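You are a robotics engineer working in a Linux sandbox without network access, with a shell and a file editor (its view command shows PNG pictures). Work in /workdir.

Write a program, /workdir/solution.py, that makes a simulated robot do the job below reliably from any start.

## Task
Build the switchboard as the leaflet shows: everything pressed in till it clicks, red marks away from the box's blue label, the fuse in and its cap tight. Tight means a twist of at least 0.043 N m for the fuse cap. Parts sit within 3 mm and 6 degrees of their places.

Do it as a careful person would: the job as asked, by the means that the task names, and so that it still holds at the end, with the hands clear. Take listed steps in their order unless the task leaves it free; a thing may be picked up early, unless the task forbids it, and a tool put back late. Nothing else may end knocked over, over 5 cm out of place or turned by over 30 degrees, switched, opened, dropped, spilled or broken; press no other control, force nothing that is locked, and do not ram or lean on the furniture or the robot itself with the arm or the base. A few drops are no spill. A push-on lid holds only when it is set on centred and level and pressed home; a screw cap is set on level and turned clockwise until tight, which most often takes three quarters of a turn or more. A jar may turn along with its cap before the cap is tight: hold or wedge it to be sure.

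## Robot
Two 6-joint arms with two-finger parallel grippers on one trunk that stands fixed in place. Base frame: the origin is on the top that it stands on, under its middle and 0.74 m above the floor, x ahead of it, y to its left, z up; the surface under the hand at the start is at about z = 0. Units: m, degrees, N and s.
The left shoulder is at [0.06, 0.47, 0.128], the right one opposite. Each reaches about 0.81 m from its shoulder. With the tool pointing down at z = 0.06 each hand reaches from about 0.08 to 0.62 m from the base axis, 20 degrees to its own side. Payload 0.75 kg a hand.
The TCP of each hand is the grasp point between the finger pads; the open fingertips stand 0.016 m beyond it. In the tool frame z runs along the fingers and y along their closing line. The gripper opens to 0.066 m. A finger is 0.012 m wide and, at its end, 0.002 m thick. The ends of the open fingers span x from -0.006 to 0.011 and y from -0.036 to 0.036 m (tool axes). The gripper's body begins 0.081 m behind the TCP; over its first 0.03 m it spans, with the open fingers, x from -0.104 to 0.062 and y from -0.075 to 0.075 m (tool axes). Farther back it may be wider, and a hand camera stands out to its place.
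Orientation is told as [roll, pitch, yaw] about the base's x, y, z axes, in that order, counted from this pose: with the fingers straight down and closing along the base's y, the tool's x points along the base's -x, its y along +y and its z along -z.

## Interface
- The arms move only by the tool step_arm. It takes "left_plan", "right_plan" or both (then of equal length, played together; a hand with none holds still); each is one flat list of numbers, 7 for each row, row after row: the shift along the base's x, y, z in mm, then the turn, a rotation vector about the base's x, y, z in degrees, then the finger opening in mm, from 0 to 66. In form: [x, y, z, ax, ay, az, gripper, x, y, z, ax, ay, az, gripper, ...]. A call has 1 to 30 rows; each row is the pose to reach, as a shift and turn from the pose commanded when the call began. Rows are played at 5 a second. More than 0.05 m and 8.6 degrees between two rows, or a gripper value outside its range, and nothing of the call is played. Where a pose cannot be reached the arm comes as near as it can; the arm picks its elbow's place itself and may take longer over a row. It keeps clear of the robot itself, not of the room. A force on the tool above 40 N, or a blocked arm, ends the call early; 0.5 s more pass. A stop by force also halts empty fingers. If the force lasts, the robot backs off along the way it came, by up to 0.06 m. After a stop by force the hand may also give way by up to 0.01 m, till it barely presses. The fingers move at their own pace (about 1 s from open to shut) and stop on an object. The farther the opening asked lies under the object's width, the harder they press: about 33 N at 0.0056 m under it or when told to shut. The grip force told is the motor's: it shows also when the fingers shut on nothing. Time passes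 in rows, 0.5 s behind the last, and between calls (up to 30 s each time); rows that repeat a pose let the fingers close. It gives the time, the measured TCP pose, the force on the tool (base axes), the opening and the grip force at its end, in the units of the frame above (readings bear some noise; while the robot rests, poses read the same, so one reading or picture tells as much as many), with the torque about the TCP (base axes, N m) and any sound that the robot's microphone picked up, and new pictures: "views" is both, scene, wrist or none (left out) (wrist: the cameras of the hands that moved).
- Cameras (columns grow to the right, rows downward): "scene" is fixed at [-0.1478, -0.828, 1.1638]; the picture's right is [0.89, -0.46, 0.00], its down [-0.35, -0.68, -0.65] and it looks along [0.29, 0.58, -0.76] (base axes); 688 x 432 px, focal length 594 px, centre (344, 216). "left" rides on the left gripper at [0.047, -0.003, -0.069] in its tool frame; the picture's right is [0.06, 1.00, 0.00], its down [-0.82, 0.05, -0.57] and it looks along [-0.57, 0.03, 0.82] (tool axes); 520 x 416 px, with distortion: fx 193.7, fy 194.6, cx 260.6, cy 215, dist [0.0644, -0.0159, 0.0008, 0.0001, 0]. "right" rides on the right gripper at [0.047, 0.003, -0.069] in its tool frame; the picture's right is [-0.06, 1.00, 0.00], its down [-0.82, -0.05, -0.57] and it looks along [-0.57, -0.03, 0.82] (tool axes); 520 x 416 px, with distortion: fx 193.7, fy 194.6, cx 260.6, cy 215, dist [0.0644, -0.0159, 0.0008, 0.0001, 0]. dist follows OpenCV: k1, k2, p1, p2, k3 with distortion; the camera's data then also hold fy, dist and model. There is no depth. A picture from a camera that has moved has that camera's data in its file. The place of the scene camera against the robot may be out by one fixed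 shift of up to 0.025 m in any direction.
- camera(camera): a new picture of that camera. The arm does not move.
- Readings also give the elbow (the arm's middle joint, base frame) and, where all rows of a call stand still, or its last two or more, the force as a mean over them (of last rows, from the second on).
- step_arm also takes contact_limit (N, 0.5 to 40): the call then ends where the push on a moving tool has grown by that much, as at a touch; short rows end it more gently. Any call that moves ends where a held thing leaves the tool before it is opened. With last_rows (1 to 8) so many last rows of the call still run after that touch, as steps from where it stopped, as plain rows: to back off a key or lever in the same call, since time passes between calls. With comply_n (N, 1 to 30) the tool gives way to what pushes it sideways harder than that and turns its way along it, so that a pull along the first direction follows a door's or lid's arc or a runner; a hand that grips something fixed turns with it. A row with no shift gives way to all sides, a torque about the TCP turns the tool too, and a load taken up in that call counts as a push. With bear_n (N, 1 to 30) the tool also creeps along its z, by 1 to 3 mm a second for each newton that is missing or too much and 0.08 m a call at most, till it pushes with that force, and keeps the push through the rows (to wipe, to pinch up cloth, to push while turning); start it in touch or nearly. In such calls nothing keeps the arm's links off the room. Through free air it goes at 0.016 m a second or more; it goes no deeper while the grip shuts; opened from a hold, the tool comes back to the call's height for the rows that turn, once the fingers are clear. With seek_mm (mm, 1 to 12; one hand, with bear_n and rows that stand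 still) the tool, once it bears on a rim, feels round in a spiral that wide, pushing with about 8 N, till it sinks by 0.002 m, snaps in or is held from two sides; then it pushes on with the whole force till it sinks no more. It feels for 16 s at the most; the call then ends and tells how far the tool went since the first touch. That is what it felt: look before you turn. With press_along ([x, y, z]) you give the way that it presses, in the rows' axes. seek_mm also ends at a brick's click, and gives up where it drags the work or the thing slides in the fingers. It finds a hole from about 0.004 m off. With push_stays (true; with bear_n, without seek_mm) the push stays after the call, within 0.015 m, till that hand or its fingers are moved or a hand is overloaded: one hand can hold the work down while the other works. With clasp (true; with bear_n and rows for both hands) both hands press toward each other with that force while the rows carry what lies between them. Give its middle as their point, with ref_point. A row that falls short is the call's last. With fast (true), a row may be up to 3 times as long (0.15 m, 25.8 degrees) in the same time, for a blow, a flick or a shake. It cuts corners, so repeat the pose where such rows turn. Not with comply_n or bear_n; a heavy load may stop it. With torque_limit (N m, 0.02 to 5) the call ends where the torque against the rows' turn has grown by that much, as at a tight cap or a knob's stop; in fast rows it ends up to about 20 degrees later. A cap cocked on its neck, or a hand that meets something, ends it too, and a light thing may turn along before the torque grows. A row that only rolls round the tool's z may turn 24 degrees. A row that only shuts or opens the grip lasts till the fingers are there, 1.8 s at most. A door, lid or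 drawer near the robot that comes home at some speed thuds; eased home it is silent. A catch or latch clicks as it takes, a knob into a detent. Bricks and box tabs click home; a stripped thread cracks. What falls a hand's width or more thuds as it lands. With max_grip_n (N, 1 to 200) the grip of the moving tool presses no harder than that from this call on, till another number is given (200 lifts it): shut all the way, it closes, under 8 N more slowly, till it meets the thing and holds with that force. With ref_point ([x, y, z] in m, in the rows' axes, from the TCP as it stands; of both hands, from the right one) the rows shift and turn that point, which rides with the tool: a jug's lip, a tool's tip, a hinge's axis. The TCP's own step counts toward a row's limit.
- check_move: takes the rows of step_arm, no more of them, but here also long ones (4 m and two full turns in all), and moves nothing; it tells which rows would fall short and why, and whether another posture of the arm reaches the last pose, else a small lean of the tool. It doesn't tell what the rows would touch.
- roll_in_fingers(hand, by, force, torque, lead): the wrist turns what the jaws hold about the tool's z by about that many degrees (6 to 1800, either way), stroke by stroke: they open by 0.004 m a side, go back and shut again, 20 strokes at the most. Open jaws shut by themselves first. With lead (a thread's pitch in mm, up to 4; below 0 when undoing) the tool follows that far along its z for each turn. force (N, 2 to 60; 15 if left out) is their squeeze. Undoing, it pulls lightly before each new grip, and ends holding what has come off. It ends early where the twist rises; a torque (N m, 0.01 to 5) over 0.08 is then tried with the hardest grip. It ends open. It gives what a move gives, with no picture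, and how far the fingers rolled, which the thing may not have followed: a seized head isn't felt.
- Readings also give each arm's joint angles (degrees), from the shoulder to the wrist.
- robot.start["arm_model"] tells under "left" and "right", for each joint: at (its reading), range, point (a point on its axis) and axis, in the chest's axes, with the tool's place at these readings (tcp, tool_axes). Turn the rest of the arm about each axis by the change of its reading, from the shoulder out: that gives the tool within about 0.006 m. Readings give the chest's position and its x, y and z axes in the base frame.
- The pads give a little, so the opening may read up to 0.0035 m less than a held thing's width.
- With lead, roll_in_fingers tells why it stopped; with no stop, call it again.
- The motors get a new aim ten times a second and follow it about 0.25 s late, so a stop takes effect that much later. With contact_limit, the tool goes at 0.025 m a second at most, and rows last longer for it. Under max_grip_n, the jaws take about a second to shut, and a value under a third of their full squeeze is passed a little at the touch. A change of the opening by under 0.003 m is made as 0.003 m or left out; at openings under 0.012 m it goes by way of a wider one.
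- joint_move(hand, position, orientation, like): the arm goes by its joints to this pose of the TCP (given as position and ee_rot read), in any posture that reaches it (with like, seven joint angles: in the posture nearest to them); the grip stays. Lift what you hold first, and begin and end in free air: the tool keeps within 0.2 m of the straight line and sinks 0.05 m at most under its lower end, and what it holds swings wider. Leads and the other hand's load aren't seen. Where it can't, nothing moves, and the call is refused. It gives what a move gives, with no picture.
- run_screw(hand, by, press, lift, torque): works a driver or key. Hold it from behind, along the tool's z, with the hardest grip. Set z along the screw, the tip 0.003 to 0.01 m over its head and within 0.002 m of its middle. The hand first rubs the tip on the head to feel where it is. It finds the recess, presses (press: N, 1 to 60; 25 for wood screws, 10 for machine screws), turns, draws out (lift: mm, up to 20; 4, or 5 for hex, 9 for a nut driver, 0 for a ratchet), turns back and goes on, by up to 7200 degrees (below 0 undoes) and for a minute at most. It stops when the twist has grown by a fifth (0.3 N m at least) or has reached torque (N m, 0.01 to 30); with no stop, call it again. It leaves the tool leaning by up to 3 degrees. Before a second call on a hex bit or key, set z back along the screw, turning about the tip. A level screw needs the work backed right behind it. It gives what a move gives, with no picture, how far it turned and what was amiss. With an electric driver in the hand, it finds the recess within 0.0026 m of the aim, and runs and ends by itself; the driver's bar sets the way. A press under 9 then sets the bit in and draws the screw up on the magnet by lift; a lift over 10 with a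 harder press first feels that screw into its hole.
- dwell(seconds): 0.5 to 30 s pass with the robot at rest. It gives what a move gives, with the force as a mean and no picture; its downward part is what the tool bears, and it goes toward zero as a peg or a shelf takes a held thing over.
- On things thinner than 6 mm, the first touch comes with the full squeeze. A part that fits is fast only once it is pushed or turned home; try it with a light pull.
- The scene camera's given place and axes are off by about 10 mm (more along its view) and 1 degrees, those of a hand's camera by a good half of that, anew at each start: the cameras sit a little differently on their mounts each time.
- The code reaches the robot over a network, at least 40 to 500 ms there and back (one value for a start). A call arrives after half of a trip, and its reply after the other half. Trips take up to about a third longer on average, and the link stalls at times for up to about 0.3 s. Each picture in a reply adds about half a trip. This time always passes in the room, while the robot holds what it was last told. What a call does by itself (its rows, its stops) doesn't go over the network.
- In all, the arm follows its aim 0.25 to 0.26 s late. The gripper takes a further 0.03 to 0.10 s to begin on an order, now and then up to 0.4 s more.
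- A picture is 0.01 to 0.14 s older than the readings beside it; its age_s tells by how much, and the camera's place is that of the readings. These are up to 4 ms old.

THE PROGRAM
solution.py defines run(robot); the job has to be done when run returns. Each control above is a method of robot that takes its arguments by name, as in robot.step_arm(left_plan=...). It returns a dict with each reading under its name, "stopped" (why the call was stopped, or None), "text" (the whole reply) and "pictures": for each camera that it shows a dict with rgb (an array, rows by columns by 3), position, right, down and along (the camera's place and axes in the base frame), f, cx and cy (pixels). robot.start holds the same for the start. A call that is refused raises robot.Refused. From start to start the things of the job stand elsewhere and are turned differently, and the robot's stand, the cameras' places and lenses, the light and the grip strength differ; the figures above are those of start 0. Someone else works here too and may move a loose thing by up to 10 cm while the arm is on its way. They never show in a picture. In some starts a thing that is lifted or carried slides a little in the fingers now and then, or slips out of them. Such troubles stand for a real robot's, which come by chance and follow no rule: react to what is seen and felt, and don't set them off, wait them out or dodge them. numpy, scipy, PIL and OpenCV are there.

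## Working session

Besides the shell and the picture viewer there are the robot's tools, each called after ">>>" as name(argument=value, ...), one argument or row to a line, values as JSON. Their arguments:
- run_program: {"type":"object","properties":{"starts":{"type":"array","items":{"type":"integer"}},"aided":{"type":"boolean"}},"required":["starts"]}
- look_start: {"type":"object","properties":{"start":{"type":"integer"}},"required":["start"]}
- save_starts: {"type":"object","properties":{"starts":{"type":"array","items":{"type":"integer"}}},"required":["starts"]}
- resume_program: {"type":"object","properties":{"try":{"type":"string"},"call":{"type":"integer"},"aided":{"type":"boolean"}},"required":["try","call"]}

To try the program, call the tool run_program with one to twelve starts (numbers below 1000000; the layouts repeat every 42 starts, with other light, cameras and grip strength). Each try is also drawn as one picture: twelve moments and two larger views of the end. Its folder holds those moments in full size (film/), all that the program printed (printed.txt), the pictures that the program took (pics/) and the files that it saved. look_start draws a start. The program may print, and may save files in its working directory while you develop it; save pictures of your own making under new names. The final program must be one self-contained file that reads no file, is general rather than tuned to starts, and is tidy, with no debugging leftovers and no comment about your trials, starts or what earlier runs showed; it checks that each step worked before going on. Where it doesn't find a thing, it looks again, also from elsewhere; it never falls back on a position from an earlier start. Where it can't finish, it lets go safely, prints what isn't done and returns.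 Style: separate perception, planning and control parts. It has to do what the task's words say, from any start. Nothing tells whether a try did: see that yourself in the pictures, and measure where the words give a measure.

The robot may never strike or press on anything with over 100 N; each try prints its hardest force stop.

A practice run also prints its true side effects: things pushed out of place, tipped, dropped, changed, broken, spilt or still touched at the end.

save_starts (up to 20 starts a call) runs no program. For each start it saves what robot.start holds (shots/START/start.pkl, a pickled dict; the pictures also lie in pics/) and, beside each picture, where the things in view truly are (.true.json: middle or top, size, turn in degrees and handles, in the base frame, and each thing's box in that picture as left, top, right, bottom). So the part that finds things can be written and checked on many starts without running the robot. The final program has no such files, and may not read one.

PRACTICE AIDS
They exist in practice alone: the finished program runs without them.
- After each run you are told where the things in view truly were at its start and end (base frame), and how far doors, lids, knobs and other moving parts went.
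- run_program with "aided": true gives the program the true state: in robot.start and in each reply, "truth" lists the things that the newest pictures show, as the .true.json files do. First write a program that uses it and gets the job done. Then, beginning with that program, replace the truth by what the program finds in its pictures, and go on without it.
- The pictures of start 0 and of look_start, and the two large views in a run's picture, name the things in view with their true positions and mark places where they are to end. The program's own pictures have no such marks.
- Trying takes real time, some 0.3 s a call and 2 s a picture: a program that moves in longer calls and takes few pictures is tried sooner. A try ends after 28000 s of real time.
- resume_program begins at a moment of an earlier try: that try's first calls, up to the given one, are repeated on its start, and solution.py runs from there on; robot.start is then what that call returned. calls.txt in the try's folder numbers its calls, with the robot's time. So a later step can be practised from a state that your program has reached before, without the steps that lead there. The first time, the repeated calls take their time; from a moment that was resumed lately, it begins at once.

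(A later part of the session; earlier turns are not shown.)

```bash
cd /workdir; cat src/00_head.py src/10_geometry.py src/20_parts.py
```

```text
"""Builds the switchboard of the leaflet with two soft arms and their hand cameras.

Lengths are in mm and angles in radians, except at the robot's interface. Poses are 4 x 4 matrices.
"""
import contextlib
import functools
import itertools

import cv2
import numpy as np
from scipy import ndimage
from scipy.optimize import least_squares
from scipy.spatial import ConvexHull
from scipy.spatial.transform import Rotation

DEG = np.pi / 180
X, Y, Z = np.eye(3)


class Trouble(Exception):
    """A step didn't work out."""
# ======================================================================================================
# Geometry
# ======================================================================================================

def turn(vector):
    """Rotation matrices of rotation vectors."""
    vector = np.asarray(vector, float)
    return Rotation.from_rotvec(vector.reshape(-1, 3)).as_matrix().reshape(vector.shape + (3,))


def rotvec(matrix):
    return Rotation.from_matrix(matrix).as_rotvec()


def rigid(rotation=np.eye(3), place=(0, 0, 0)):
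    pose = np.zeros(np.broadcast_shapes(np.shape(rotation)[:-2], np.shape(place)[:-1]) + (4, 4))
    pose[..., :3, :3], pose[..., :3, 3], pose[..., 3, 3] = rotation, place, 1
    return pose


def shift(vector):
    return rigid(place=vector)


def planar(x, y, yaw, z=0):
    x, y, yaw, z = np.broadcast_arrays(x, y, yaw, z)
    return rigid(turn(yaw[..., None] * Z), np.stack([x, y, z], -1))


def inverse(pose):
    back = np.swapaxes(pose[..., :3, :3], -1, -2)
    return rigid(back, -(back @ pose[..., :3, 3:])[..., 0])


def apply(pose, points):
    """Points (n x 3, or a single one) carried by a pose or by each of a stack of poses."""
    offset = pose[..., :3, 3] if np.ndim(points) == 1 else pose[..., None, :3, 3]
    return np.asarray(points, float) @ np.swapaxes(pose[..., :3, :3], -1, -2) + offset


def twist(change):
    """The pose of a small change: a shift and a rotation vector."""
    change = np.asarray(change, float)
    return rigid(turn(change[..., 3:]), change[..., :3])


def untwist(pose):
    return np.concatenate([pose[..., :3, 3], rotvec(pose[..., :3, :3])], -1)


def adjoint(pose):
    """Takes a small change from a pose's own axes to its parent's."""
    rotation = pose[:3, :3]
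    return np.block([[rotation, np.cross(pose[:3, 3], rotation.T).T], [np.zeros((3, 3)), rotation]])


def blend(first, last, shares):
    """Poses on the straight way between two."""
    shares = np.asarray(shares, float)[..., None]
    swing = rotvec(last[:3, :3] @ first[:3, :3].T)
    return rigid(turn(shares * swing) @ first[:3, :3], first[:3, 3] + shares * (last[:3, 3] - first[:3, 3]))


def norm(vectors):
    return np.sqrt(np.einsum('...i,...i', vectors, vectors))


def unit(vectors):
    return vectors / (norm(vectors)[..., None] + 1e-12)


def heading(vector):
    return np.arctan2(vector[..., 1], vector[..., 0])


def angle_between(first, second):
    return np.arccos(np.clip((unit(first) * unit(second)).sum(-1), -1, 1))


def lattice(*axes):
    return np.stack(np.meshgrid(*axes, indexing='ij'), -1).reshape(-1, len(axes)).astype(float)


# ======================================================================================================
# The robot's build
# ======================================================================================================

HANDS = ('left', 'right')
SIDE = {'left': 1, 'right': -1}
SHOULDER = {hand: np.array([60, 470 * SIDE[hand], 128.0]) for hand in HANDS}
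UPPER_ARM, FOREARM, HAND_LENGTH = np.array([59.45, 0, 300]), 300.0, 199.8
JOINT_RANGE = np.array([[-175, 175], [-104, 70], [2, 178], [-175, 175], [-105, 126], [-175, 175]]) * DEG
DOWN = np.diag([-1.0, 1, -1])
OPEN = 66.0

# Edges of a finger, told from the plane of its pad: the tip's two corners and the ways back from them.
TIP_FRONT, TIP_REAR = np.array([7.685, 0.254, 16.06]), np.array([-2.148, -0.157, 14.87])
EDGE_FRONT, EDGE_REAR = np.array([0.183, 0.485, -1]), np.array([-0.374, 0.105, -1])
TIP = np.array([2.8, 0, 15.5])
CAMERA_MOUNT = {
    hand: rigid(Rotation.from_matrix([[0.06 * s, -0.8168, -0.5738], [0.9982, 0.049 * s, 0.0342 * s],
                                      [0, -0.5748, 0.8183]]).as_matrix(), (46.8, -2.75 * s, -68.5))
    for hand, s in SIDE.items()}


def chain(hand, joints):
    """The tool's pose and the places of elbow and wrist at these joint angles."""
    angle = np.moveaxis(np.asarray(joints, float), -1, 0)[..., None]
    roll = -SIDE[hand] * Z
    rotation = turn(angle[0] * roll) @ turn(angle[1] * Y)
    elbow = SHOULDER[hand] + rotation @ UPPER_ARM
    rotation = rotation @ turn(angle[2] * Y)
    wrist = elbow + rotation[..., 2] * FOREARM
    rotation = rotation @ turn(angle[3] * roll) @ turn(angle[4] * Y) @ turn(angle[5] * roll)
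    return rigid(rotation, wrist + rotation[..., 2] * HAND_LENGTH), elbow, wrist


def solve_joints(hand, pose):
    """Joint angles, elbow up, for tool poses. Beyond its reach the arm is left straight."""
    sign, upper = -SIDE[hand], norm(UPPER_ARM)
    wrist = pose[..., :3, 3] - pose[..., :3, 2] * HAND_LENGTH - SHOULDER[hand]
    azimuth, crank = heading(wrist), np.arctan2(UPPER_ARM[0], UPPER_ARM[2])
    bend = np.arccos(np.clip((norm(wrist) ** 2 - upper ** 2 - FOREARM ** 2) / (2 * upper * FOREARM), -1, 1))
    lean = (np.arctan2(norm(wrist[..., :2]), wrist[..., 2])
            - np.arctan2(FOREARM * np.sin(bend), upper + FOREARM * np.cos(bend)))
    rest = turn(-(lean + bend)[..., None] * Y) @ turn(-azimuth[..., None] * Z) @ pose[..., :3, :3]
    return np.stack([sign * azimuth, lean - crank, bend + crank,
                     sign * np.arctan2(rest[..., 1, 2], rest[..., 0, 2]),
                     np.arccos(np.clip(rest[..., 2, 2], -1, 1)),
                     sign * np.arctan2(rest[..., 2, 1], -rest[..., 2, 0])], -1)


def gravity_load(hand, joints):
    """The links' weight about each joint, in units of one link at 100 mm."""
    pose, elbow, wrist = chain(hand, joints)
    middles = [(SHOULDER[hand] + elbow) / 2, (elbow + wrist) / 2, wrist + 80 * pose[..., :3, 2]]
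    across = turn(-SIDE[hand] * joints[..., :1] * Z)[..., 1]
    along = unit(wrist - elbow) * -SIDE[hand]
    pitch = (turn(joints[..., 3:4] * along) @ across[..., None])[..., 0]
    load = np.zeros(np.shape(joints))
    for joint, point, axis, first in ((1, SHOULDER[hand], across, 0), (2, elbow, across, 1),
                                      (3, wrist, along, 2), (4, wrist, pitch, 2)):
        load[..., joint] = sum((np.cross(m - point, -Z) * axis).sum(-1) for m in middles[first:]) / 100
    return load
# ======================================================================================================
# The parts, and where the leaflet puts them
# ======================================================================================================

# Classes of pixels, and the paints of the parts: a class and a colour in a white-balanced picture.
TABLE, WHITE, DARK, SLATE, WARM, RED, GREEN = range(7)
PAINT = {'table': (TABLE, (85, 112, 106)), 'white': (WHITE, (165, 172, 176)), 'steel': (WHITE, (110, 125, 140)),
         'dark': (DARK, (46, 48, 56)), 'black': (DARK, (24, 24, 28)), 'slate': (SLATE, (95, 105, 122)),
         'tan': (WARM, (150, 135, 85)), 'wood': (WARM, (160, 125, 80)), 'yellow': (WARM, (140, 135, 40)),
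         'red': (RED, (140, 40, 40)), 'green': (GREEN, (35, 120, 60))}

PITCH, ROW, PLATE_TOP = 22.5, 39.0, 40.0
BODY_HEIGHT, FACE_HEIGHT = 22.0, 31.0
NARROW = ('switch', 'fuse holder', 'pilot light', 'bell push')
WIDE = ('socket', 'regulator')


def cuboid(xs, ys, zs):
    return lattice(xs, ys, zs)


def rod(radius, zs, x=0, y=0, sides=16):
    angles = np.arange(sides) * 2 * np.pi / sides
    return np.array([(x + radius * np.cos(a), y + radius * np.sin(a), z) for z in zs for a in angles])


def both(half):
    return -half, half


class Shape:
    """A part as painted convex solids, with points along its edges and the ways in which it can rest."""

    def __init__(self, solids, rests, turns=1, spacing=2.0):
        self.turns, self.paints = turns, [paint for paint, _ in solids]
        self.classes = np.array([PAINT[paint][0] for paint, _ in solids])
        self.colours = np.array([PAINT[paint][1] for paint, _ in solids], float)
        self.solids = [corners for _, corners in solids]
        self.corners = np.concatenate(self.solids)
        self.low, self.high = self.corners.min(0), self.corners.max(0)
        self.middle, self.radius = (self.low + self.high) / 2, norm(self.high - self.low) / 2
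        self.rests = [self.resting(turn(np.array(rest) * DEG)) for rest in rests]
        planes, edges = [], []
        for corners in self.solids:
            hull = ConvexHull(corners)
            _, first, face = np.unique(hull.equations.round(4) + 0.0, axis=0, return_index=True, return_inverse=True)
            planes.append(hull.equations[first])
            for one, (triangle, neighbours) in enumerate(zip(hull.simplices, hull.neighbors)):
                for corner, other in enumerate(neighbours):
                    if other > one and face[one] != face[other]:
                        a, b = corners[np.delete(triangle, corner)]
                        count = max(1, round(norm(b - a) / spacing))
                        edges += [(a + (b - a) * (k + 0.5) / count, (b - a) / count,
                                   hull.equations[one, :3], hull.equations[other, :3]) for k in range(count)]
        self.planes = np.concatenate(planes)
        self.owner = np.repeat(np.arange(len(planes)), [len(p) for p in planes])
        self.first_plane = np.searchsorted(self.owner, np.arange(len(planes)))
        edges = np.array(edges)
        self.points, self.steps, self.sides = edges[:, 0], edges[:, 1], edges[:, 2:]

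    def resting(self, rotation):
        """The pose in which the part, turned so, lies on the table with its middle over the origin."""
        middle = rotation @ self.middle
        return rigid(rotation, (-middle[0], -middle[1], -(self.corners @ rotation[2]).min()))

    def cast(self, origin, rays):
        """For each ray: how far along it the part is met, on which solid, and the normal there."""
        slope = (self.planes[:, :3] @ rays.T).astype(np.float32)
        slope[slope == 0] = 1e-9
        depth = -(self.planes[:, :3] @ origin + self.planes[:, 3]).astype(np.float32)[:, None] / slope
        entries = np.where(slope < 0, depth, -np.inf)
        near = np.maximum.reduceat(entries, self.first_plane)
        far = np.minimum.reduceat(np.where(slope > 0, depth, np.inf), self.first_plane)
        near[(near > far) | (near < 0)] = np.inf
        solid = near.argmin(0)
        face = np.where(self.owner[:, None] == solid, entries, -np.inf).argmax(0)
        return near.min(0), solid, self.planes[face, :3]

    def gap(self, points):
        """From the nearest solid's farthest plane: a close lower bound of the distance."""
        return np.maximum.reduceat(points @ self.planes[:, :3].T + self.planes[:, 3], self.first_plane, axis=-1).min(-1)

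    def distance(self, points):
        """From the part's bounding box; below zero inside it."""
        beyond = np.abs(points - self.middle) - (self.high - self.low) / 2
        return norm(np.maximum(beyond, 0)) + np.maximum.reduce(list(np.moveaxis(beyond, -1, 0))).clip(max=0)


def box_shape():
    wall, slot, divider = 3, 19.45, 1.57
    x, y, plate = 88 - wall, 78 - wall, (PLATE_TOP - 12, PLATE_TOP)
    solids = [('white', cuboid(both(88), (s * y, s * 78), (0, PLATE_TOP))) for s in both(1)]
    solids += [('white', cuboid((s * x, s * 88), both(y), (0, PLATE_TOP))) for s in both(1)]
    solids += [('slate', cuboid(both(x), ys, plate)) for ys in ((-y, -ROW - slot), both(ROW - slot), (ROW + slot, y))]
    for row, cuts in ((ROW, (-2, 0, 1)), (-ROW, (-2, -1, 0, 1))):
        bars = [(s * x, s * (3 * PITCH - divider)) for s in both(1)]
        bars += [(cut * PITCH - divider, cut * PITCH + divider) for cut in cuts]
        solids += [('slate', cuboid(xs, (row - slot, row + slot), plate)) for xs in bars]
    return Shape(solids + [('black', cuboid(both(x), both(y), (1, 15)))], [(0, 0, 0)], spacing=3.0)


def module_shape(wide, face, turns=1):
    body, cap = (20.5, 22.2) if wide else (9.3, 11.0)
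    foot = cuboid(both(body - 2), both(17.1), [0])
    solids = [('dark', np.concatenate([foot, cuboid(both(body), both(19.1), (3, BODY_HEIGHT))])),
              ('white', cuboid(both(cap), both(22.5), (BODY_HEIGHT, FACE_HEIGHT)))]
    rests = [(0, 0, 0), (0, 85, 0), (0, -85, 0), (80, 0, 0), (-80, 0, 0), (0, 180, 0)]
    return Shape(solids + face, rests, turns)


def rocker(half, ys, proud):
    """A piece of the switch's sloping rocker."""
    return np.array([(x, y, z) for x in both(half) for y in ys for z in (30, 33.5 - 0.067 * y + proud)])


def frame_shape():
    """The frame's opening widens toward the bottom."""
    bars = [[cuboid(both(74), (s * (22.9 + flare), s * 29.3), zs), cuboid((s * (67.7 + flare), s * 74), both(25), zs)]
            for s in both(1) for flare, zs in ((0, (7, 8)), (2.1, [0]))]
    bars = [np.concatenate(pair) for upper, lower in (bars[:2], bars[2:]) for pair in zip(upper, lower)]
    return Shape([('tan', bar) for bar in bars], [(0, 0, 0)], turns=2, spacing=3.0)


PRINT = (30, FACE_HEIGHT + 0.1)
ROUND_RESTS = [(0, 0, 0), (0, 90, 0), (0, 180, 0)]
SHAPES = {
    'box': box_shape(),
    'switch': module_shape(False, [('white', rocker(9.4, both(20.5), 0)), ('red', rocker(4, (15.6, 18.5), 0.1))]),
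    'fuse holder': module_shape(False, [('dark', rod(5.9, (30, 35.2)))], turns=2),
    'pilot light': module_shape(False, [('green', cuboid(both(6.3), both(13.1), (30, 32)))], turns=2),
    'bell push': module_shape(False, [('yellow', cuboid(both(9), (-16.6, 13.4), (30, 33.3))),
                                      ('red', cuboid(both(3.8), (16.6, 19.5), PRINT))]),
    'socket': module_shape(True, [('red', cuboid(both(3.9), (18.1, 20.9), PRINT)),
                                  ('black', rod(4.1, PRINT, 0, 10.4, 10))]
                           + [('black', rod(2.7, PRINT, x, -11.6, 8)) for x in both(9.55)]),
    'regulator': module_shape(True, [('red', cuboid(both(3.9), (17.2, 20), PRINT)), ('steel', rod(3, (30, 40.5)))]),
    'frame': frame_shape(),
    'knob': Shape([('dark', rod(12.4, (0, 16))), ('red', cuboid(both(1.5), (1, 12), (15, 16.1)))], ROUND_RESTS),
    'fuse cap': Shape([('dark', rod(9.15, (0, 17.8)))], ROUND_RESTS, turns=12),
    'fuse': Shape([('steel', rod(3, (0, 5), sides=12)), ('white', rod(3, (5, 27), sides=12)),
                   ('steel', rod(3, (27, 32), sides=12))], ROUND_RESTS[:2], turns=12, spacing=0.8),
    'block': Shape([('wood', cuboid(both(22), both(22), (0, 15.5)))], [(0, 0, 0)], turns=4),
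}
# The robot's own footings: each arm's plate and column, and the post between the arms.
ARM_FOOT = Shape([('dark', apply(planar(0, 0, np.pi / 8), rod(108, (0, 12), sides=8))), ('dark', rod(61, (0, 85), sides=12))], [], spacing=50)
POST = Shape([('white', rod(50, (0, 30), sides=12)), ('dark', rod(30, (0, 200), sides=8))], [], spacing=50)
FOOTINGS = [(ARM_FOOT, shift(SHOULDER[hand] * (1, 1, 0))) for hand in HANDS] + [(POST, np.eye(4))]
FUSE_IN_BLOCK = shift(5 * Z)

# The modules in the leaflet's order, each with its middle in the box's frame. The blue label is at -y.
SLOTS = [(kind, shift((x * PITCH, y, PLATE_TOP - BODY_HEIGHT))) for kind, x, y in (
    ('switch', -2.5, ROW), ('socket', -1, ROW), ('switch', 0.5, ROW), ('socket', 2, ROW),
    ('fuse holder', -2.5, -ROW), ('pilot light', -1.5, -ROW), ('switch', -0.5, -ROW),
    ('bell push', 0.5, -ROW), ('regulator', 2, -ROW))]
FRAME_SEATS = [shift((0, y, PLATE_TOP)) for y in (ROW, -ROW)]
HOLDER, REGULATOR = 4, 8
# In their modules' frames: the seat of the knob and of the fuse cap, the fuse's seat, and the tops of neck and shaft.
FACE_SEAT, FUSE_SEAT, NECK_TOP, SHAFT_TOP = shift(FACE_HEIGHT * Z), shift(14 * Z), 35.2, 40.5
CAP_ON_NECK, CAP_PITCH = shift(33.5 * Z), 1.4
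```

>>> run_program(
  starts=[140,164,166,201,149,175],
)

```text
start 140: the program ran to its end; ended at 2283 s after 1037 calls; force stops 0; side effects: none; picture: runs/034_start140/film.png
truly, at the start (base frame, m): switchboard box middle [0.29, -0.019, 0.02], turned 83.0 degrees; cartridge fuse middle [0.195, -0.248, 0.021], turned -67.0 degrees; switch module middle [0.47, 0.103, 0.011], turned 9.0 degrees; socket module middle [0.381, 0.12, 0.016], turned -175.0 degrees; switch module middle [0.283, 0.224, 0.011], turned 121.0 degrees; socket module middle [0.451, -0.151, 0.016], turned -131.0 degrees; fuse holder module middle [0.13, -0.008, 0.011], turned 8.0 degrees; pilot light module middle [0.232, 0.122, 0.01], turned -61.0 degrees; switch module middle [0.142, 0.188, 0.011], turned -46.0 degrees; bell push module middle [0.143, 0.118, 0.01], turned -118.0 degrees; fan regulator module middle [0.085, -0.35, 0.021], turned -86.0 degrees; regulator knob middle [0.469, -0.078, 0.008], turned 125.0 degrees; fuse cap middle [0.299, -0.459, 0.009], turned -62.0 degrees; cover frame middle [0.405, 0.266, 0.004], turned 72.0 degrees; cover frame middle [0.322, -0.293, 0.004], turned -74.0 degrees; switchboard leaflet middle [0.619, -0.045, 0.133], turned -90.0 degrees
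truly, at the end (base frame, m): switchboard box middle [0.295, -0.021, 0.02], turned 76.0 degrees; switch module middle [0.244, -0.067, 0.035], turned 76.0 degrees; socket module middle [0.268, 0.032, 0.034], turned 76.0 degrees; switch module middle [0.33, -0.041, 0.035], turned 77.0 degrees; socket module middle [0.252, -0.034, 0.034], turned 76.0 degrees; fuse holder module middle [0.32, -0.085, 0.036], turned 76.0 degrees; pilot light module middle [0.325, -0.063, 0.035], turned 76.0 degrees; switch module middle [0.259, -0.001, 0.035], turned 76.0 degrees; bell push module middle [0.335, -0.02, 0.035], turned 77.0 degrees; fan regulator module middle [0.344, 0.013, 0.039], turned 76.0 degrees; regulator knob middle [0.344, 0.013, 0.058], turned 76.0 degrees; fuse cap middle [0.32, -0.085, 0.058], turned -118.0 degrees; cover frame middle [0.333, -0.031, 0.044], turned 76.0 degrees; cover frame middle [0.257, -0.012, 0.044], turned -104.0 degrees; long lamp stem middle [0.21, 0.55, 0.04], turned -90.0 degrees; lamp oil bowl middle [0.33, 0.465, 0.012], turned -90.0 degrees

start 164: the program ran to its end; ended at 1876 s after 995 calls; force stops 0; side effects: none; picture: runs/034_start164/film.png
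truly, at the start (base frame, m): switchboard box middle [0.44, -0.001, 0.02], turned -111.0 degrees; cartridge fuse middle [0.418, -0.351, 0.021], turned -100.0 degrees; switch module middle [0.275, 0.23, 0.011], turned -86.0 degrees; socket module middle [0.566, -0.295, 0.016], turned -130.0 degrees; switch module middle [0.269, -0.002, 0.011], turned -59.0 degrees; socket module middle [0.156, 0.086, 0.016], turned 8.0 degrees; fuse holder module middle [0.103, 0.194, 0.011], turned 13.0 degrees; pilot light module middle [0.284, 0.14, 0.01], turned -89.0 degrees; switch module middle [0.277, 0.314, 0.011], turned -124.0 degrees; bell push module middle [0.487, 0.161, 0.01], turned -44.0 degrees; fan regulator module middle [0.291, -0.099, 0.021], turned 20.0 degrees; regulator knob middle [0.347, 0.161, 0.008], turned -128.0 degrees; fuse cap middle [0.278, -0.344, 0.009], turned -47.0 degrees; cover frame middle [0.446, 0.286, 0.004], turned -28.0 degrees; cover frame middle [0.406, -0.264, 0.004], turned 3.0 degrees; fuse block middle [0.418, -0.351, 0.008], turned -100.0 degrees
truly, at the end (base frame, m): switchboard box middle [0.441, -0.004, 0.02], turned -112.0 degrees; switch module middle [0.473, -0.029, 0.035], turned -112.0 degrees; socket module middle [0.486, 0.002, 0.034], turned -112.0 degrees; switch module middle [0.498, 0.034, 0.035], turned -112.0 degrees; socket module middle [0.46, -0.06, 0.034], turned -112.0 degrees; fuse holder module middle [0.426, 0.063, 0.036], turned -112.0 degrees; pilot light module middle [0.418, 0.042, 0.034], turned 68.0 degrees; switch module middle [0.409, 0.021, 0.036], turned -112.0 degrees; bell push module middle [0.401, 0.0, 0.035], turned -112.0 degrees; fan regulator module middle [0.388, -0.031, 0.039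], turned -112.0 degrees; regulator knob middle [0.388, -0.031, 0.058], turned -113.0 degrees; fuse cap middle [0.426, 0.063, 0.058], turned 61.0 degrees; cover frame middle [0.405, 0.011, 0.044], turned 68.0 degrees; cover frame middle [0.477, -0.019, 0.044], turned 68.0 degrees; wide lamp collar middle [0.26, 0.52, 0.006], turned -90.0 degrees; long lamp stem middle [0.26, 0.6, 0.04], turned -90.0 degrees

start 166: the program ran to its end; ended at 1866 s after 969 calls; force stops 1, the hardest at 42 N; side effects: none; picture: runs/034_start166/film.png
truly, at the start (base frame, m): switchboard box middle [0.266, 0.144, 0.02], turned -89.0 degrees; switch module middle [0.226, 0.282, 0.011], turned 164.0 degrees; socket module middle [0.174, 0.004, 0.016], turned -162.0 degrees; switch module middle [0.1, 0.243, 0.011], turned -81.0 degrees; socket module middle [0.115, -0.246, 0.016], turned -92.0 degrees; fuse holder module middle [0.099, -0.097, 0.011], turned -26.0 degrees; pilot light module middle [0.123, 0.169, 0.01], turned -161.0 degrees; bell push module middle [0.4, 0.04, 0.01], turned 10.0 degrees; fan regulator module middle [0.191, -0.222, 0.021], turned -172.0 degrees; regulator knob middle [0.321, -0.32, 0.008], turned 42.0 degrees; fuse cap middle [0.135, 0.067, 0.009], turned -67.0 degrees; cover frame middle [0.45, 0.35, 0.004], turned -95.0 degrees; cover frame middle [0.34, -0.225, 0.004], turned -2.0 degrees; switchboard leaflet middle [0.565, 0.011, 0.133], turned -90.0 degrees; fuse block middle [0.204, -0.31, 0.008], turned -65.0 degrees
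truly, at the end (base frame, m): switchboard box middle [0.28, 0.147, 0.02], turned -89.0 degrees; cartridge fuse middle [0.204, -0.31, 0.021], turned -65.0 degrees; switch module middle [0.319, 0.137, 0.036], turned -89.0 degrees; socket module middle [0.319, 0.103, 0.034], turned -89.0 degrees; switch module middle [0.318, 0.204, 0.035], turned -89.0 degrees; socket module middle [0.318, 0.17, 0.034], turned -89.0 degrees; fuse holder module middle [0.239, 0.203, 0.036], turned -89.0 degrees; pilot light module middle [0.24, 0.181, 0.034], turned -89.0 degrees; switch module middle [0.24, 0.158, 0.036], turned -89.0 degrees; bell push module middle [0.24, 0.136, 0.035], turned -90.0 degrees; fan regulator module middle [0.241, 0.102, 0.039], turned -89.0 degrees; regulator knob middle [0.321, -0.32, 0.008], turned 42.0 degrees; fuse cap middle [0.135, 0.067, 0.009], turned -67.0 degrees; cover frame middle [0.45, 0.35, 0.004], turned -95.0 degrees; cover frame middle [0.318, 0.148, 0.045], turned 91.0 degrees; lamp oil bowl middle [0.28, 0.565, 0.012], turned -90.0 degrees
Stopped: a place to press is out of reach. Not done: cover frame 1, cover frame 2, knob, fuse, fuse cap

start 201: the program ran to its end; ended at 3056 s after 1804 calls; force stops 0; side effects: none; picture: runs/034_start201/film.png
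truly, at the start (base frame, m): switchboard box middle [0.394, -0.023, 0.02], turned -179.0 degrees; cartridge fuse middle [0.432, -0.279, 0.021], turned -96.0 degrees; switch module middle [0.266, -0.217, 0.011], turned 125.0 degrees; socket module middle [0.352, -0.231, 0.016], turned -103.0 degrees; switch module middle [0.203, 0.337, 0.011], turned -120.0 degrees; socket module middle [0.243, -0.054, 0.016], turned -165.0 degrees; fuse holder module middle [0.265, 0.057, 0.011], turned 178.0 degrees; pilot light module middle [0.31, 0.346, 0.01], turned -1.0 degrees; switch module middle [0.135, 0.052, 0.011], turned -139.0 degrees; bell push module middle [0.39, 0.267, 0.01], turned -30.0 degrees; fan regulator module middle [0.457, -0.367, 0.021], turned 20.0 degrees; regulator knob middle [0.346, -0.158, 0.008], turned 44.0 degrees; fuse cap middle [0.132, -0.238, 0.009], turned -67.0 degrees; cover frame middle [0.313, 0.137, 0.004], turned 9.0 degrees; cover frame middle [0.2, -0.502, 0.004], turned 111.0 degrees; fuse block middle [0.432, -0.279, 0.008], turned -96.0 degrees
truly, at the end (base frame, m): switchboard box middle [0.397, -0.026, 0.02], turned 179.0 degrees; switch module middle [0.453, -0.066, 0.035], turned 179.0 degrees; socket module middle [0.419, -0.066, 0.034], turned 179.0 degrees; switch module middle [0.409, 0.013, 0.035], turned 179.0 degrees; socket module middle [0.351, -0.065, 0.034], turned 179.0 degrees; fuse holder module middle [0.454, 0.012, 0.036], turned 179.0 degrees; pilot light module middle [0.432, 0.012, 0.035], turned 179.0 degrees; switch module middle [0.385, -0.065, 0.035], turned 179.0 degrees; bell push module middle [0.387, 0.013, 0.035], turned 179.0 degrees; fan regulator module middle [0.353, 0.013, 0.039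], turned 179.0 degrees; regulator knob middle [0.353, 0.013, 0.058], turned -179.0 degrees; fuse cap middle [0.454, 0.012, 0.058], turned 111.0 degrees; cover frame middle [0.396, -0.065, 0.044], turned 179.0 degrees; cover frame middle [0.398, 0.012, 0.044], turned 179.0 degrees; lamp oil bowl middle [0.33, 0.465, 0.012], turned -90.0 degrees; wide lamp collar middle [0.21, 0.47, 0.006], turned -90.0 degrees

start 149: the program ran to its end; ended at 2512 s after 1725 calls; force stops 0; side effects: none; picture: runs/034_start149/film.png
truly, at the start (base frame, m): switchboard box middle [0.448, -0.008, 0.02], turned 179.0 degrees; cartridge fuse middle [0.406, -0.292, 0.021], turned -57.0 degrees; switch module middle [0.168, -0.052, 0.011], turned 40.0 degrees; socket module middle [0.245, -0.372, 0.016], turned -112.0 degrees; switch module middle [0.256, 0.163, 0.011], turned -32.0 degrees; socket module middle [0.303, -0.023, 0.016], turned 130.0 degrees; fuse holder module middle [0.258, 0.054, 0.011], turned 90.0 degrees; pilot light module middle [0.349, 0.372, 0.01], turned -103.0 degrees; switch module middle [0.262, 0.271, 0.011], turned -177.0 degrees; bell push module middle [0.465, 0.135, 0.01], turned -50.0 degrees; fan regulator module middle [0.329, -0.498, 0.021], turned -68.0 degrees; regulator knob middle [0.228, -0.197, 0.008], turned 58.0 degrees; fuse cap middle [0.431, -0.166, 0.009], turned -124.0 degrees; cover frame middle [0.357, 0.257, 0.004], turned 82.0 degrees; cover frame middle [0.549, -0.358, 0.004], turned 46.0 degrees; fuse block middle [0.406, -0.292, 0.008], turned -57.0 degrees
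truly, at the end (base frame, m): switchboard box middle [0.459, -0.009, 0.02], turned 174.0 degrees; switch module middle [0.444, -0.047, 0.035], turned 175.0 degrees; socket module middle [0.41, -0.044, 0.034], turned 175.0 degrees; switch module middle [0.511, -0.054, 0.035], turned 174.0 degrees; socket module middle [0.477, -0.05, 0.034], turned 174.0 degrees; fuse holder module middle [0.518, 0.024, 0.036], turned 174.0 degrees; pilot light module middle [0.496, 0.027, 0.034], turned 175.0 degrees; switch module middle [0.474, 0.029, 0.035], turned 174.0 degrees; bell push module middle [0.451, 0.031, 0.035], turned 175.0 degrees; fan regulator module middle [0.418, 0.034, 0.039], turned 174.0 degrees; regulator knob middle [0.418, 0.034, 0.058], turned 175.0 degrees; fuse cap middle [0.518, 0.024, 0.058], turned -55.0 degrees; cover frame middle [0.462, 0.03, 0.044], turned 174.0 degrees; cover frame middle [0.455, -0.048, 0.044], turned -6.0 degrees; long lamp stem middle [0.26, 0.55, 0.04], turned -90.0 degrees; wide lamp collar middle [0.26, 0.47, 0.006], turned -90.0 degrees

start 175: the program ran to its end; ended at 2017 s after 1195 calls; force stops 0; side effects: none; picture: runs/034_start175/film.png
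truly, at the start (base frame, m): switchboard box middle [0.29, 0.08, 0.02], turned 103.0 degrees; cartridge fuse middle [0.269, -0.289, 0.021], turned -86.0 degrees; switch module middle [0.406, 0.294, 0.011], turned -167.0 degrees; socket module middle [0.099, -0.237, 0.016], turned 160.0 degrees; switch module middle [0.453, 0.031, 0.011], turned -88.0 degrees; socket module middle [0.117, 0.029, 0.016], turned -32.0 degrees; fuse holder module middle [0.098, 0.253, 0.011], turned 171.0 degrees; pilot light module middle [0.076, 0.131, 0.01], turned -38.0 degrees; switch module middle [0.208, 0.331, 0.011], turned -3.0 degrees; bell push module middle [0.259, 0.27, 0.01], turned 95.0 degrees; fan regulator module middle [0.197, -0.388, 0.021], turned 82.0 degrees; regulator knob middle [0.181, -0.095, 0.008], turned 168.0 degrees; fuse cap middle [0.448, -0.032, 0.009], turned 80.0 degrees; cover frame middle [0.332, 0.427, 0.004], turned 176.0 degrees; cover frame middle [0.529, -0.244, 0.004], turned 166.0 degrees; fuse block middle [0.269, -0.289, 0.008], turned -86.0 degrees
truly, at the end (base frame, m): switchboard box middle [0.291, 0.081, 0.02], turned 102.0 degrees; switch module middle [0.25, 0.084, 0.036], turned 102.0 degrees; socket module middle [0.243, 0.117, 0.034], turned 102.0 degrees; socket module middle [0.258, 0.051, 0.034], turned 102.0 degrees; fuse holder module middle [0.34, 0.034, 0.036], turned 102.0 degrees; pilot light module middle [0.336, 0.056, 0.034], turned -78.0 degrees; switch module middle [0.332, 0.078, 0.035], turned 102.0 degrees; bell push module middle [0.326, 0.1, 0.035], turned 102.0 degrees; fan regulator module middle [0.32, 0.133, 0.039], turned 102.0 degrees; regulator knob middle [0.32, 0.133, 0.058], turned 104.0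 degrees; fuse cap middle [0.34, 0.034, 0.058], turned 146.0 degrees; cover frame middle [0.329, 0.089, 0.044], turned -78.0 degrees; cover frame middle [0.253, 0.073, 0.044], turned 102.0 degrees; lamp oil bowl middle [0.33, 0.565, 0.012], turned -90.0 degrees; wide lamp collar middle [0.21, 0.57, 0.006], turned -90.0 degrees; long lamp stem middle [0.21, 0.65, 0.04], turned -90.0 degrees
```

```bash
cd /workdir; cat src/30_vision.py
```

```text
# ======================================================================================================
# Perception: single pictures
# ======================================================================================================

TABLE_COLOUR = np.array(PAINT['table'][1], float)
# How far a pixel's class (columns) speaks for the class that is expected there (rows).
SUPPORT = np.array([[1.0, -0.5, -0.3, -0.5, -1.0, -1.0, -1.0],
                    [-1.0, 1.0, -0.6, 0.0, -0.6, -0.6, -0.6],
                    [-1.0, -0.4, 1.0, 0.8, -0.2, -0.6, -0.6],
                    [-1.0, 0.1, 0.0, 1.0, -0.6, -0.6, -0.6],
                    [-1.0, -0.2, 0.0, -0.6, 1.0, 0.3, -0.6],
                    [-1.0, -0.3, -0.3, -0.3, 0.3, 3.0, -0.6],
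                    [-0.3, -0.6, -0.3, -0.6, -0.6, -0.6, 1.5]], np.float32)


class View:
    """A hand camera's picture, with the arm's readings beside it.

    It is white-balanced on the table, whose hue is taken from this and the camera's earlier pictures (casts).
    """

    def __init__(self, picture, hand, joints, opening, casts=()):
        self.hand, self.joints, self.opening = hand, joints, opening
        self.focal = np.array([picture['f'], picture.get('fy', picture['f'])])
        self.centre = np.array([picture['cx'], picture['cy']])
        self.lens = np.array(picture.get('dist', np.zeros(5)), float)
        raw = picture['rgb'].astype(np.float32) + 1
        self.size = np.array(raw.shape[1::-1])
        small = cv2.resize(raw, None, fx=0.25, fy=0.25, interpolation=cv2.INTER_AREA).reshape(-1, 3)
        hues, lit = small / small[:, 1:2], small[:, 1] > 38
        greenness = np.where(lit & (hues[:, 0] < 1) & (hues[:, 2] > 0.7), -np.log(hues[:, 0] * hues[:, 2]) / 2, -1)
        self.cast = np.median(hues[greenness > np.percentile(greenness, 93) - 0.05], 0)
        cast = np.median([self.cast, *casts], 0)
        table = lit & (np.abs(hues - cast).max(1) < 0.05)
        level = np.median(small[table, 1]) if table.mean() > 0.02 else 85
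        self.image = raw * (TABLE_COLOUR / cast / level).astype(np.float32)
        self.labels = classify(self.image)
        self.hidden = np.zeros(raw.shape[:2], bool)

    def project(self, points):
        """Pixels of points in the camera's frame."""
        x, y = np.moveaxis(points[..., :2] / np.maximum(points[..., 2:], 1e-3), -1, 0)
        r2 = np.minimum(x * x + y * y, 3.5)
        k1, k2, p1, p2 = self.lens[:4]
        gain = 1 + r2 * (k1 + r2 * k2)
        return np.stack([x * gain + 2 * p1 * x * y + p2 * (r2 + 2 * x * x),
                         y * gain + 2 * p2 * x * y + p1 * (r2 + 2 * y * y)], -1) * self.focal + self.centre

    def rays(self, pixels):
        rays = np.ones(np.shape(pixels)[:-1] + (3,))
        rays[..., :2] = (pixels - self.centre) / self.focal
        for _ in range(4):
            rays[..., :2] += (pixels - self.project(rays)) / self.focal / 1.05
        return rays

    def sample(self, pixels):
        return cv2.remap(self.image, pixels.astype(np.float32), None, cv2.INTER_LINEAR,
                         borderMode=cv2.BORDER_REPLICATE)

    def label_at(self, points, labels=None):
        """The class that shows where these points of the camera's frame lie; -1 where the picture doesn't tell."""
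        pixels = np.rint(self.project(points)).astype(int)
        inside = (points[..., 2] > 10) & ((pixels > 2) & (pixels < self.size - 3)).all(-1)
        column, row = np.moveaxis(pixels * inside[..., None], -1, 0)
        return np.where(inside & ~self.hidden[row, column], (self.labels if labels is None else labels)[row, column], -1)

    def hide_fingers(self, mount):
        mask = np.zeros(self.hidden.shape, np.uint8)
        edge = np.array([TIP_FRONT + EDGE_FRONT * back for back in (42, 30, 15, 0)]
                        + [TIP_REAR + EDGE_REAR * back for back in (0, 25, 50, 65)]) + self.opening / 2 * Y
        for side in both(1):
            pixels = self.project(apply(inverse(mount), edge * (1, side, 1)))
            out, bottom = self.centre[0] + side * self.size[0], 2 * self.size[1]
            outline = [(out, pixels[0, 1] - 12), pixels[0] - (0, 6), *pixels[1:], (pixels[-1, 0], bottom), (out, bottom)]
            cv2.fillPoly(mask, [np.rint(outline).astype(np.int32)], 1)
        self.hidden = cv2.dilate(mask, np.ones((7, 7) if self.opening > 10 else (3, 3), np.uint8)) > 0


def classify(image):
    """The class of each pixel, from its brightness and hue against the table's."""
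    red, green, blue = np.log(cv2.GaussianBlur(image, (0, 0), 0.7) / TABLE_COLOUR.astype(np.float32)).transpose(2, 0, 1)
    light, rosy, bluish = (red + green + blue) / 3, red - green, blue - green
    labels = np.full(light.shape, TABLE, np.int8)
    labels[(rosy > 0.11) & (light > -0.2)] = WHITE
    labels[light > 0.42] = WHITE
    labels[(rosy > 0.08) & (bluish > 0.14) & (light < 0.35)] = SLATE
    labels[(light < -0.7) | ((light < -0.33) & (rosy > 0.11))] = DARK
    labels[(rosy > 0.15) & (bluish < -0.2) & (light > -0.8)] = WARM
    labels[(rosy > 0.62) & (bluish > -0.25) & (light > -0.8)] = RED
    labels[(rosy < -0.25) & (bluish < -0.2) & (light > -0.8)] = GREEN
    return labels


def render(scene, rays):
    """What the rays meet of the (shape, pose in the camera's frame) pairs: depth, item, class and normal."""
    depth, item = np.full(len(rays), np.inf), np.full(len(rays), -1)
    label, colour, normal = np.full(len(rays), TABLE), np.tile(TABLE_COLOUR, (len(rays), 1)), np.zeros((len(rays), 3))
    directions = unit(rays)
    for index, (shape, pose) in enumerate(scene):
        middle = apply(pose, shape.middle)
        near = np.flatnonzero(middle @ middle - (directions @ middle) ** 2 < shape.radius ** 2)
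        if len(near):
            far, solid, facing = shape.cast(inverse(pose)[:3, 3], rays[near] @ pose[:3, :3])
            front = far < depth[near]
            hit = near[front]
            depth[hit], item[hit], normal[hit] = far[front], index, facing[front] @ pose[:3, :3].T
            label[hit], colour[hit] = shape.classes[solid[front]], shape.colours[solid[front]]
    return depth, item, label, colour, normal


def edge_normals(view, points, steps):
    """Pixels of edge points, the edges' normals there, and the steps' lengths in pixels."""
    pixels = view.project(points)
    along = (view.project(points + 0.05 * steps) - pixels) / 0.05
    return pixels, unit(along)[:, ::-1] * (-1, 1), norm(along)


def visible_edges(view, shape, pose, others, up):
    """The edge points that should show, and the change of colour expected across each."""
    toward = inverse(pose)[:3, 3] - shape.points
    index = np.flatnonzero(((shape.sides * toward[:, None]).sum(-1) > 0).any(1))
    index = index[view.label_at(apply(pose, shape.points[index])) >= 0]
    points = apply(pose, shape.points[index])
    normals = edge_normals(view, points, shape.steps[index] @ pose[:3, :3].T)[1]
    across = np.c_[normals / view.focal, np.zeros(len(index))]
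    rays = np.concatenate([points / points[:, 2:] + reach * across for reach in (0.15, -0.15, 1.2, -1.2)])
    depth, item, _, colour, facing = render([(shape, pose), *others], rays)
    painted = norm(colour[:len(index)] - colour[len(index):2 * len(index)]) > 0
    colour[item >= 0] *= 0.68 + 0.32 * (facing[item >= 0] @ up)[:, None]
    depth, colour = depth.reshape(4, -1)[:2] - points[:, 2], colour.reshape(4, -1, 3)
    contrast = colour[0] - colour[1]
    good = painted & (np.abs(depth).min(0) < 1) & (depth.min(0) > -1.5) & (norm(contrast) > 25)
    good &= norm(colour[2] - colour[3] - contrast) < 0.5 * norm(contrast)
    return index[good], contrast[good]


def edge_profiles(view, pixels, normals, contrast, reach):
    """How much of the expected change of colour is found at each offset along the normals."""
    offsets = np.arange(-reach - 1, reach + 1.01, 0.5)
    line = pixels[:, None] + offsets[:, None] * normals[:, None]
    colours = sum(view.sample(line + aside * normals[:, None, ::-1] * (1, -1)) for aside in (-1, 0, 1)) / 3
    change = np.einsum('ijk,ik->ij', colours[:, 4:] - colours[:, :-4], contrast)
    return offsets[2:-2], change / (contrast ** 2).sum(1)[:, None]


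def nearest_peaks(offsets, strength, expected, spread):
    """The offset and strength of each profile's best peak near where it is expected."""
    peak = np.zeros(strength.shape, bool)
    peak[:, 1:-1] = (strength[:, 1:-1] >= strength[:, :-2]) & (strength[:, 1:-1] > strength[:, 2:])
    worth = peak * strength * np.exp(-0.5 * ((offsets - np.reshape(expected, (-1, 1))) / spread) ** 2)
    rows, best = np.arange(len(worth)), np.clip(worth.argmax(1), 1, len(offsets) - 2)
    before, top, after = (strength[rows, best + k] for k in (-1, 0, 1))
    fine = np.clip((before - after) / np.minimum(before - 2 * top + after, -1e-6), -1, 1)
    return offsets[best] + 0.25 * fine, np.where(worth[rows, best] > 0, top, 0)


class EdgeFit:
    """A shape's pose in the camera's frame, fitted to a picture's edges from a guess and its covariance.

    score is the share of its edges that were found; information and pull are the normal equations of the
    picture alone, for a small change of the fitted pose.
    """

    def __init__(self, view, shape, guess, covariance, others, up):
        self.pose, self.score, self.length = guess, 0.0, 0.0
        self.information, self.pull = np.zeros((6, 6)), np.zeros(6)
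        prior, scatter = np.linalg.inv(covariance), np.linalg.cholesky(covariance)
        random, reach = np.random.default_rng(0), None
        for _ in range(5):
            index, contrast = visible_edges(view, shape, self.pose, others, up)
            if len(index) < 8:
                self.score = self.length = 0.0
                return
            points = shape.points[index]
            pixels, normals, lengths = edge_normals(view, apply(self.pose, points),
                                                    shape.steps[index] @ self.pose[:3, :3].T)
            nudged = view.project(apply(self.pose @ twist(1e-4 * np.eye(6)), points))
            slope = ((nudged - pixels) * normals).sum(-1).T / 1e-4
            if reach is None:
                doubt = np.percentile(norm(slope @ scatter), 80)
                reach = np.clip(2.5 * doubt, 3, 36)
            offsets, strength = edge_profiles(view, pixels, normals, contrast, int(reach))
            change = np.zeros(6)
            if reach > 4:
                tries = random.normal(size=(3000, 6)) @ scatter.T * min(1, reach / 2.5 / doubt)
                tries[0] = 0
                some = random.permutation(len(index))[:200]
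                smooth = cv2.GaussianBlur(np.clip(strength[some], -0.1, 0.5), (0, 0), reach / 4, sigmaY=0.01)
                smooth[:, [0, -1]] = 0
                cell = np.clip(np.rint(2 * (slope[some] @ tries.T - offsets[0])).astype(int), 0, len(offsets) - 1)
                change = tries[np.take_along_axis(smooth, cell, 1).sum(0).argmax()]
            gone, share = untwist(inverse(guess) @ self.pose), np.minimum(lengths / 3, 1)
            for spread in (4, 3, 2, 1.5) if reach > 4 else (2, 1.5, 1, 1):
                found, height = nearest_peaks(offsets, strength, slope @ change, spread)
                weight = share * np.clip(height / 0.25, 0, 1) ** 2 / (1 + (2 * (found - slope @ change) / spread) ** 2) ** 2
                weight *= 5 / (1 + weight.sum() / 150)
                self.information = slope.T @ (slope * weight[:, None])
                change = np.linalg.solve(self.information + prior, slope.T @ (weight * found) - prior @ gone)
            miss = found - slope @ change
            self.pose, self.pull = self.pose @ twist(change), slope.T @ (weight * miss)
            self.score = np.average((height > 0.12) & (np.abs(miss) < 0.9), weights=lengths)
            self.length = lengths.sum()
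            if reach <= 3 and np.percentile(np.abs(slope @ change), 90) < 0.7:
                return
            reach = max(3, reach / 2.2)


def find_mount(views):
    """The camera's true pose on its hand, from the outline of the fingers at several openings."""
    nominal, edges = CAMERA_MOUNT[views[0].hand], []
    for first, last, count in ((TIP_FRONT + 32 * EDGE_FRONT, TIP_FRONT, 24), (TIP_FRONT, TIP_REAR, 6),
                               (TIP_REAR, TIP_REAR + 45 * EDGE_REAR, 30)):
        edges += [(first + (last - first) * k / (count + 3), unit(last - first)) for k in range(2, count + 2)]
    points, steps = np.swapaxes(edges, 0, 1)
    steps = np.concatenate([steps, steps * (-1, 1, -1)])
    points = [np.concatenate([(points + view.opening / 2 * Y) * (1, side, 1) for side in (1, -1)]) for view in views]

    def mounted(error):
        return shift(error[..., :3]) @ nominal @ twist(error * (0, 0, 0, DEG, DEG, DEG))

    def outline(error):
        back = inverse(mounted(error))
        return [edge_normals(view, apply(back, p), steps @ back[:3, :3].T)[:2] for view, p in zip(views, points)]

    tries = np.pad(lattice(*[np.arange(-20, 21, 2)] * 3), ((0, 0), (0, 3)))
    worth = np.zeros(len(tries))
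    for view, p, (_, normals) in zip(views, points, outline(np.zeros(6))):
        light = np.minimum(np.log(cv2.GaussianBlur(view.image.mean(2), (0, 0), 2.5)), np.log(90))
        pixels = view.project(apply(inverse(mounted(tries)), p[::2]))
        outer, inner = (cv2.remap(light, (pixels + s * normals[::2]).astype(np.float32), None, cv2.INTER_LINEAR,
                                  borderMode=cv2.BORDER_REPLICATE) for s in (4, -4))
        worth += (outer - inner).sum(1)
    error = tries[worth.argmax()]
    for spread in (4, 3, 2, 1.5):
        marks = []
        for view, (pixels, normals) in zip(views, outline(error)):
            found, height = nearest_peaks(*edge_profiles(view, pixels, normals, np.full((len(pixels), 3), 50.0), 8), 0, spread)
            marks.append((pixels + found[:, None] * normals, normals, np.clip(height / 0.3, 0, 1)))

        def misses(trial):
            return np.concatenate([((pixels - mark) * normals).sum(1) * weight
                                   for (pixels, _), (mark, normals, weight) in zip(outline(trial), marks)]
                                  + [trial / (10, 10, 10, 1.2, 1.2, 1.2)])
        result = least_squares(misses, error, loss='cauchy', f_scale=0.15 * spread, max_nfev=12)
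        error = result.x
    sharp = np.concatenate([weight for _, _, weight in marks]) > 0.5
    return mounted(error), np.mean(sharp & (np.abs(result.fun[:-6]) < 0.6))


def match_template(view, labels, camera, shape, rest, seed, span):
    """The pose near a seed, resting so on the table, that explains the most pixels, and the area it explains."""
    corners = apply(rest, shape.corners)
    height, radius = corners[:, 2].max() * 0.85, norm(corners[:, :2]).max()
    cell = max(1.2, radius / 22)
    slant = norm(seed[:2] - camera[:2, 3]) / max(camera[2, 3] - height, 20)
    inner = int((radius + height * min(slant, 1.5)) / cell) + 1
    outer = inner + int(span / cell) + 1
    steps = np.arange(-outer, outer + 1) * cell
    ground = lattice(steps + seed[0], steps + seed[1], [height]).reshape(len(steps), len(steps), 3)
    seen = view.label_at(apply(inverse(camera), ground), labels)
    evidence = {c: np.where(seen < 0, np.float32(-0.1), SUPPORT[c, seen]) for c in set(shape.classes)}
    core = slice(outer - inner, outer + inner + 1)
    rays = ground[core, core].reshape(-1, 3) - camera[:3, 3]
    near = np.flatnonzero(norm(np.cross(unit(rays), np.r_[seed[:2], height / 2] - camera[:3, 3])) < shape.radius + 4)
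    turns = shape.turns if rest[2, 2] > 0.99 else 1
    best = (-np.inf, None)
    for yaw in np.arange(0, 2 * np.pi / turns, min(15 * DEG, 7 / radius)):
        pose = planar(seed[0], seed[1], yaw) @ rest
        depth, solid, _ = shape.cast(apply(inverse(pose), camera[:3, 3]), rays[near] @ pose[:3, :3])
        template = np.full(len(rays), -1)
        template[near] = np.where(np.isfinite(depth), shape.classes[solid], -1)
        template = template.reshape(2 * inner + 1, -1)
        worth = sum(cv2.matchTemplate(e, (template == c).astype(np.float32), cv2.TM_CCORR) for c, e in evidence.items())
        if worth.max() * cell ** 2 > best[0]:
            offset = (np.array(np.unravel_index(worth.argmax(), worth.shape)) - (outer - inner)) * cell
            best = worth.max() * cell ** 2, shift(np.r_[offset, 0]) @ pose
    return best


def window(view, shape, pose, margin):
    """The pixels round a shape, thinned out where there are many, and the size of their grid."""
    corners = apply(pose, shape.corners)
    if corners[:, 2].max() < 15:
        return np.zeros((0, 2), int), (0, 0), 1
    pixels = view.project(corners[corners[:, 2] >= 15])
    low = np.maximum(pixels.min(0) - margin, 0).astype(int)
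    high = np.minimum(pixels.max(0) + margin + 1, view.size).astype(int)
    step = 1 + int(np.sqrt(np.prod(np.maximum(high - low, 0))) / 90)
    columns, rows = (np.arange(a, b, step) for a, b in zip(low, high))
    return lattice(rows, columns)[:, ::-1].astype(int), (len(rows), len(columns)), step


class Likeness:
    """How well the pixels' classes bear out a shape at a pose, among other shapes.

    shown: the share of it that is in view; inside: the share of that which has the right class; bare: the
    share that shows the table instead; around: the share of its surround that shows the table or the others.
    """

    def __init__(self, view, shape, pose, others):
        self.shown = self.inside = self.bare = self.around = self.area = 0.0
        pixels, size, step = window(view, shape, pose, 6)
        if not len(pixels):
            return
        rays = view.rays(pixels)
        _, item, expected, _, _ = render([(shape, pose), *others], rays)
        whole = render([(shape, pose)], rays)[1] == 0
        seen, free = view.labels[pixels[:, 1], pixels[:, 0]], ~view.hidden[pixels[:, 1], pixels[:, 0]]
        mine = (item == 0) & free
        ring = ndimage.binary_dilation(whole.reshape(size), iterations=max(2, 5 // step))
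        ring = (ring & ~ndimage.binary_dilation(whole.reshape(size))).ravel() & free
        if mine.any() and ring.any():
            framed = view.project(apply(pose, shape.points))
            self.shown = mine.sum() / whole.sum() * ((framed > 0) & (framed < view.size)).all(1).mean()
            self.inside, self.bare = np.mean(SUPPORT[expected[mine], seen[mine]] > 0.5), np.mean(seen[mine] == TABLE)
            self.around = np.mean((seen[ring] == TABLE) | (item[ring] > 0))
            self.area = mine.sum() * step ** 2


def variant_support(view, variants, others):
    """For each of several (shape, pose) pairs with one outline, how well its face's markings match the picture."""
    pixels, size, step = window(view, *variants[0], 4)
    rays = view.rays(pixels)
    drawn = [render([variant], rays) for variant in variants]
    solid = np.all([depth < np.inf for depth, *_ in drawn], 0)
    solid &= (drawn[0][0] < render(others, rays)[0]) & ~view.hidden[pixels[:, 1], pixels[:, 0]]
    face = np.any([normal @ variants[0][1][:3, 2] > 0.9 for *_, normal in drawn], 0)
    telling = ndimage.binary_erosion((solid & face).reshape(size))
    if telling.sum() < 20:
        return np.zeros(len(variants))

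    def logs(colours, blur):
        return np.log(cv2.GaussianBlur(colours.reshape(*size, 3).astype(np.float32), (0, 0), blur) + 15)[telling]
    seen = logs(view.image[pixels[:, 1], pixels[:, 0]], 0.6)
    misses = np.array([logs(colour, 0.6 + 0.5 / step) - seen for _, _, _, colour, _ in drawn])
    plain = np.ptp(misses, axis=0).max(1)
    misses -= np.median(misses[0, plain <= np.percentile(plain, 20) + 0.02], 0).clip(-0.9, 0.9).mean()
    misses -= np.median(misses, 1, keepdims=True).clip(-0.08, 0.08)
    costs = 0.5 * misses.mean(2) ** 2 + 6 * misses.var(2)
    return -8 * step ** 2 * np.minimum(costs, 0.5).sum(1)
```

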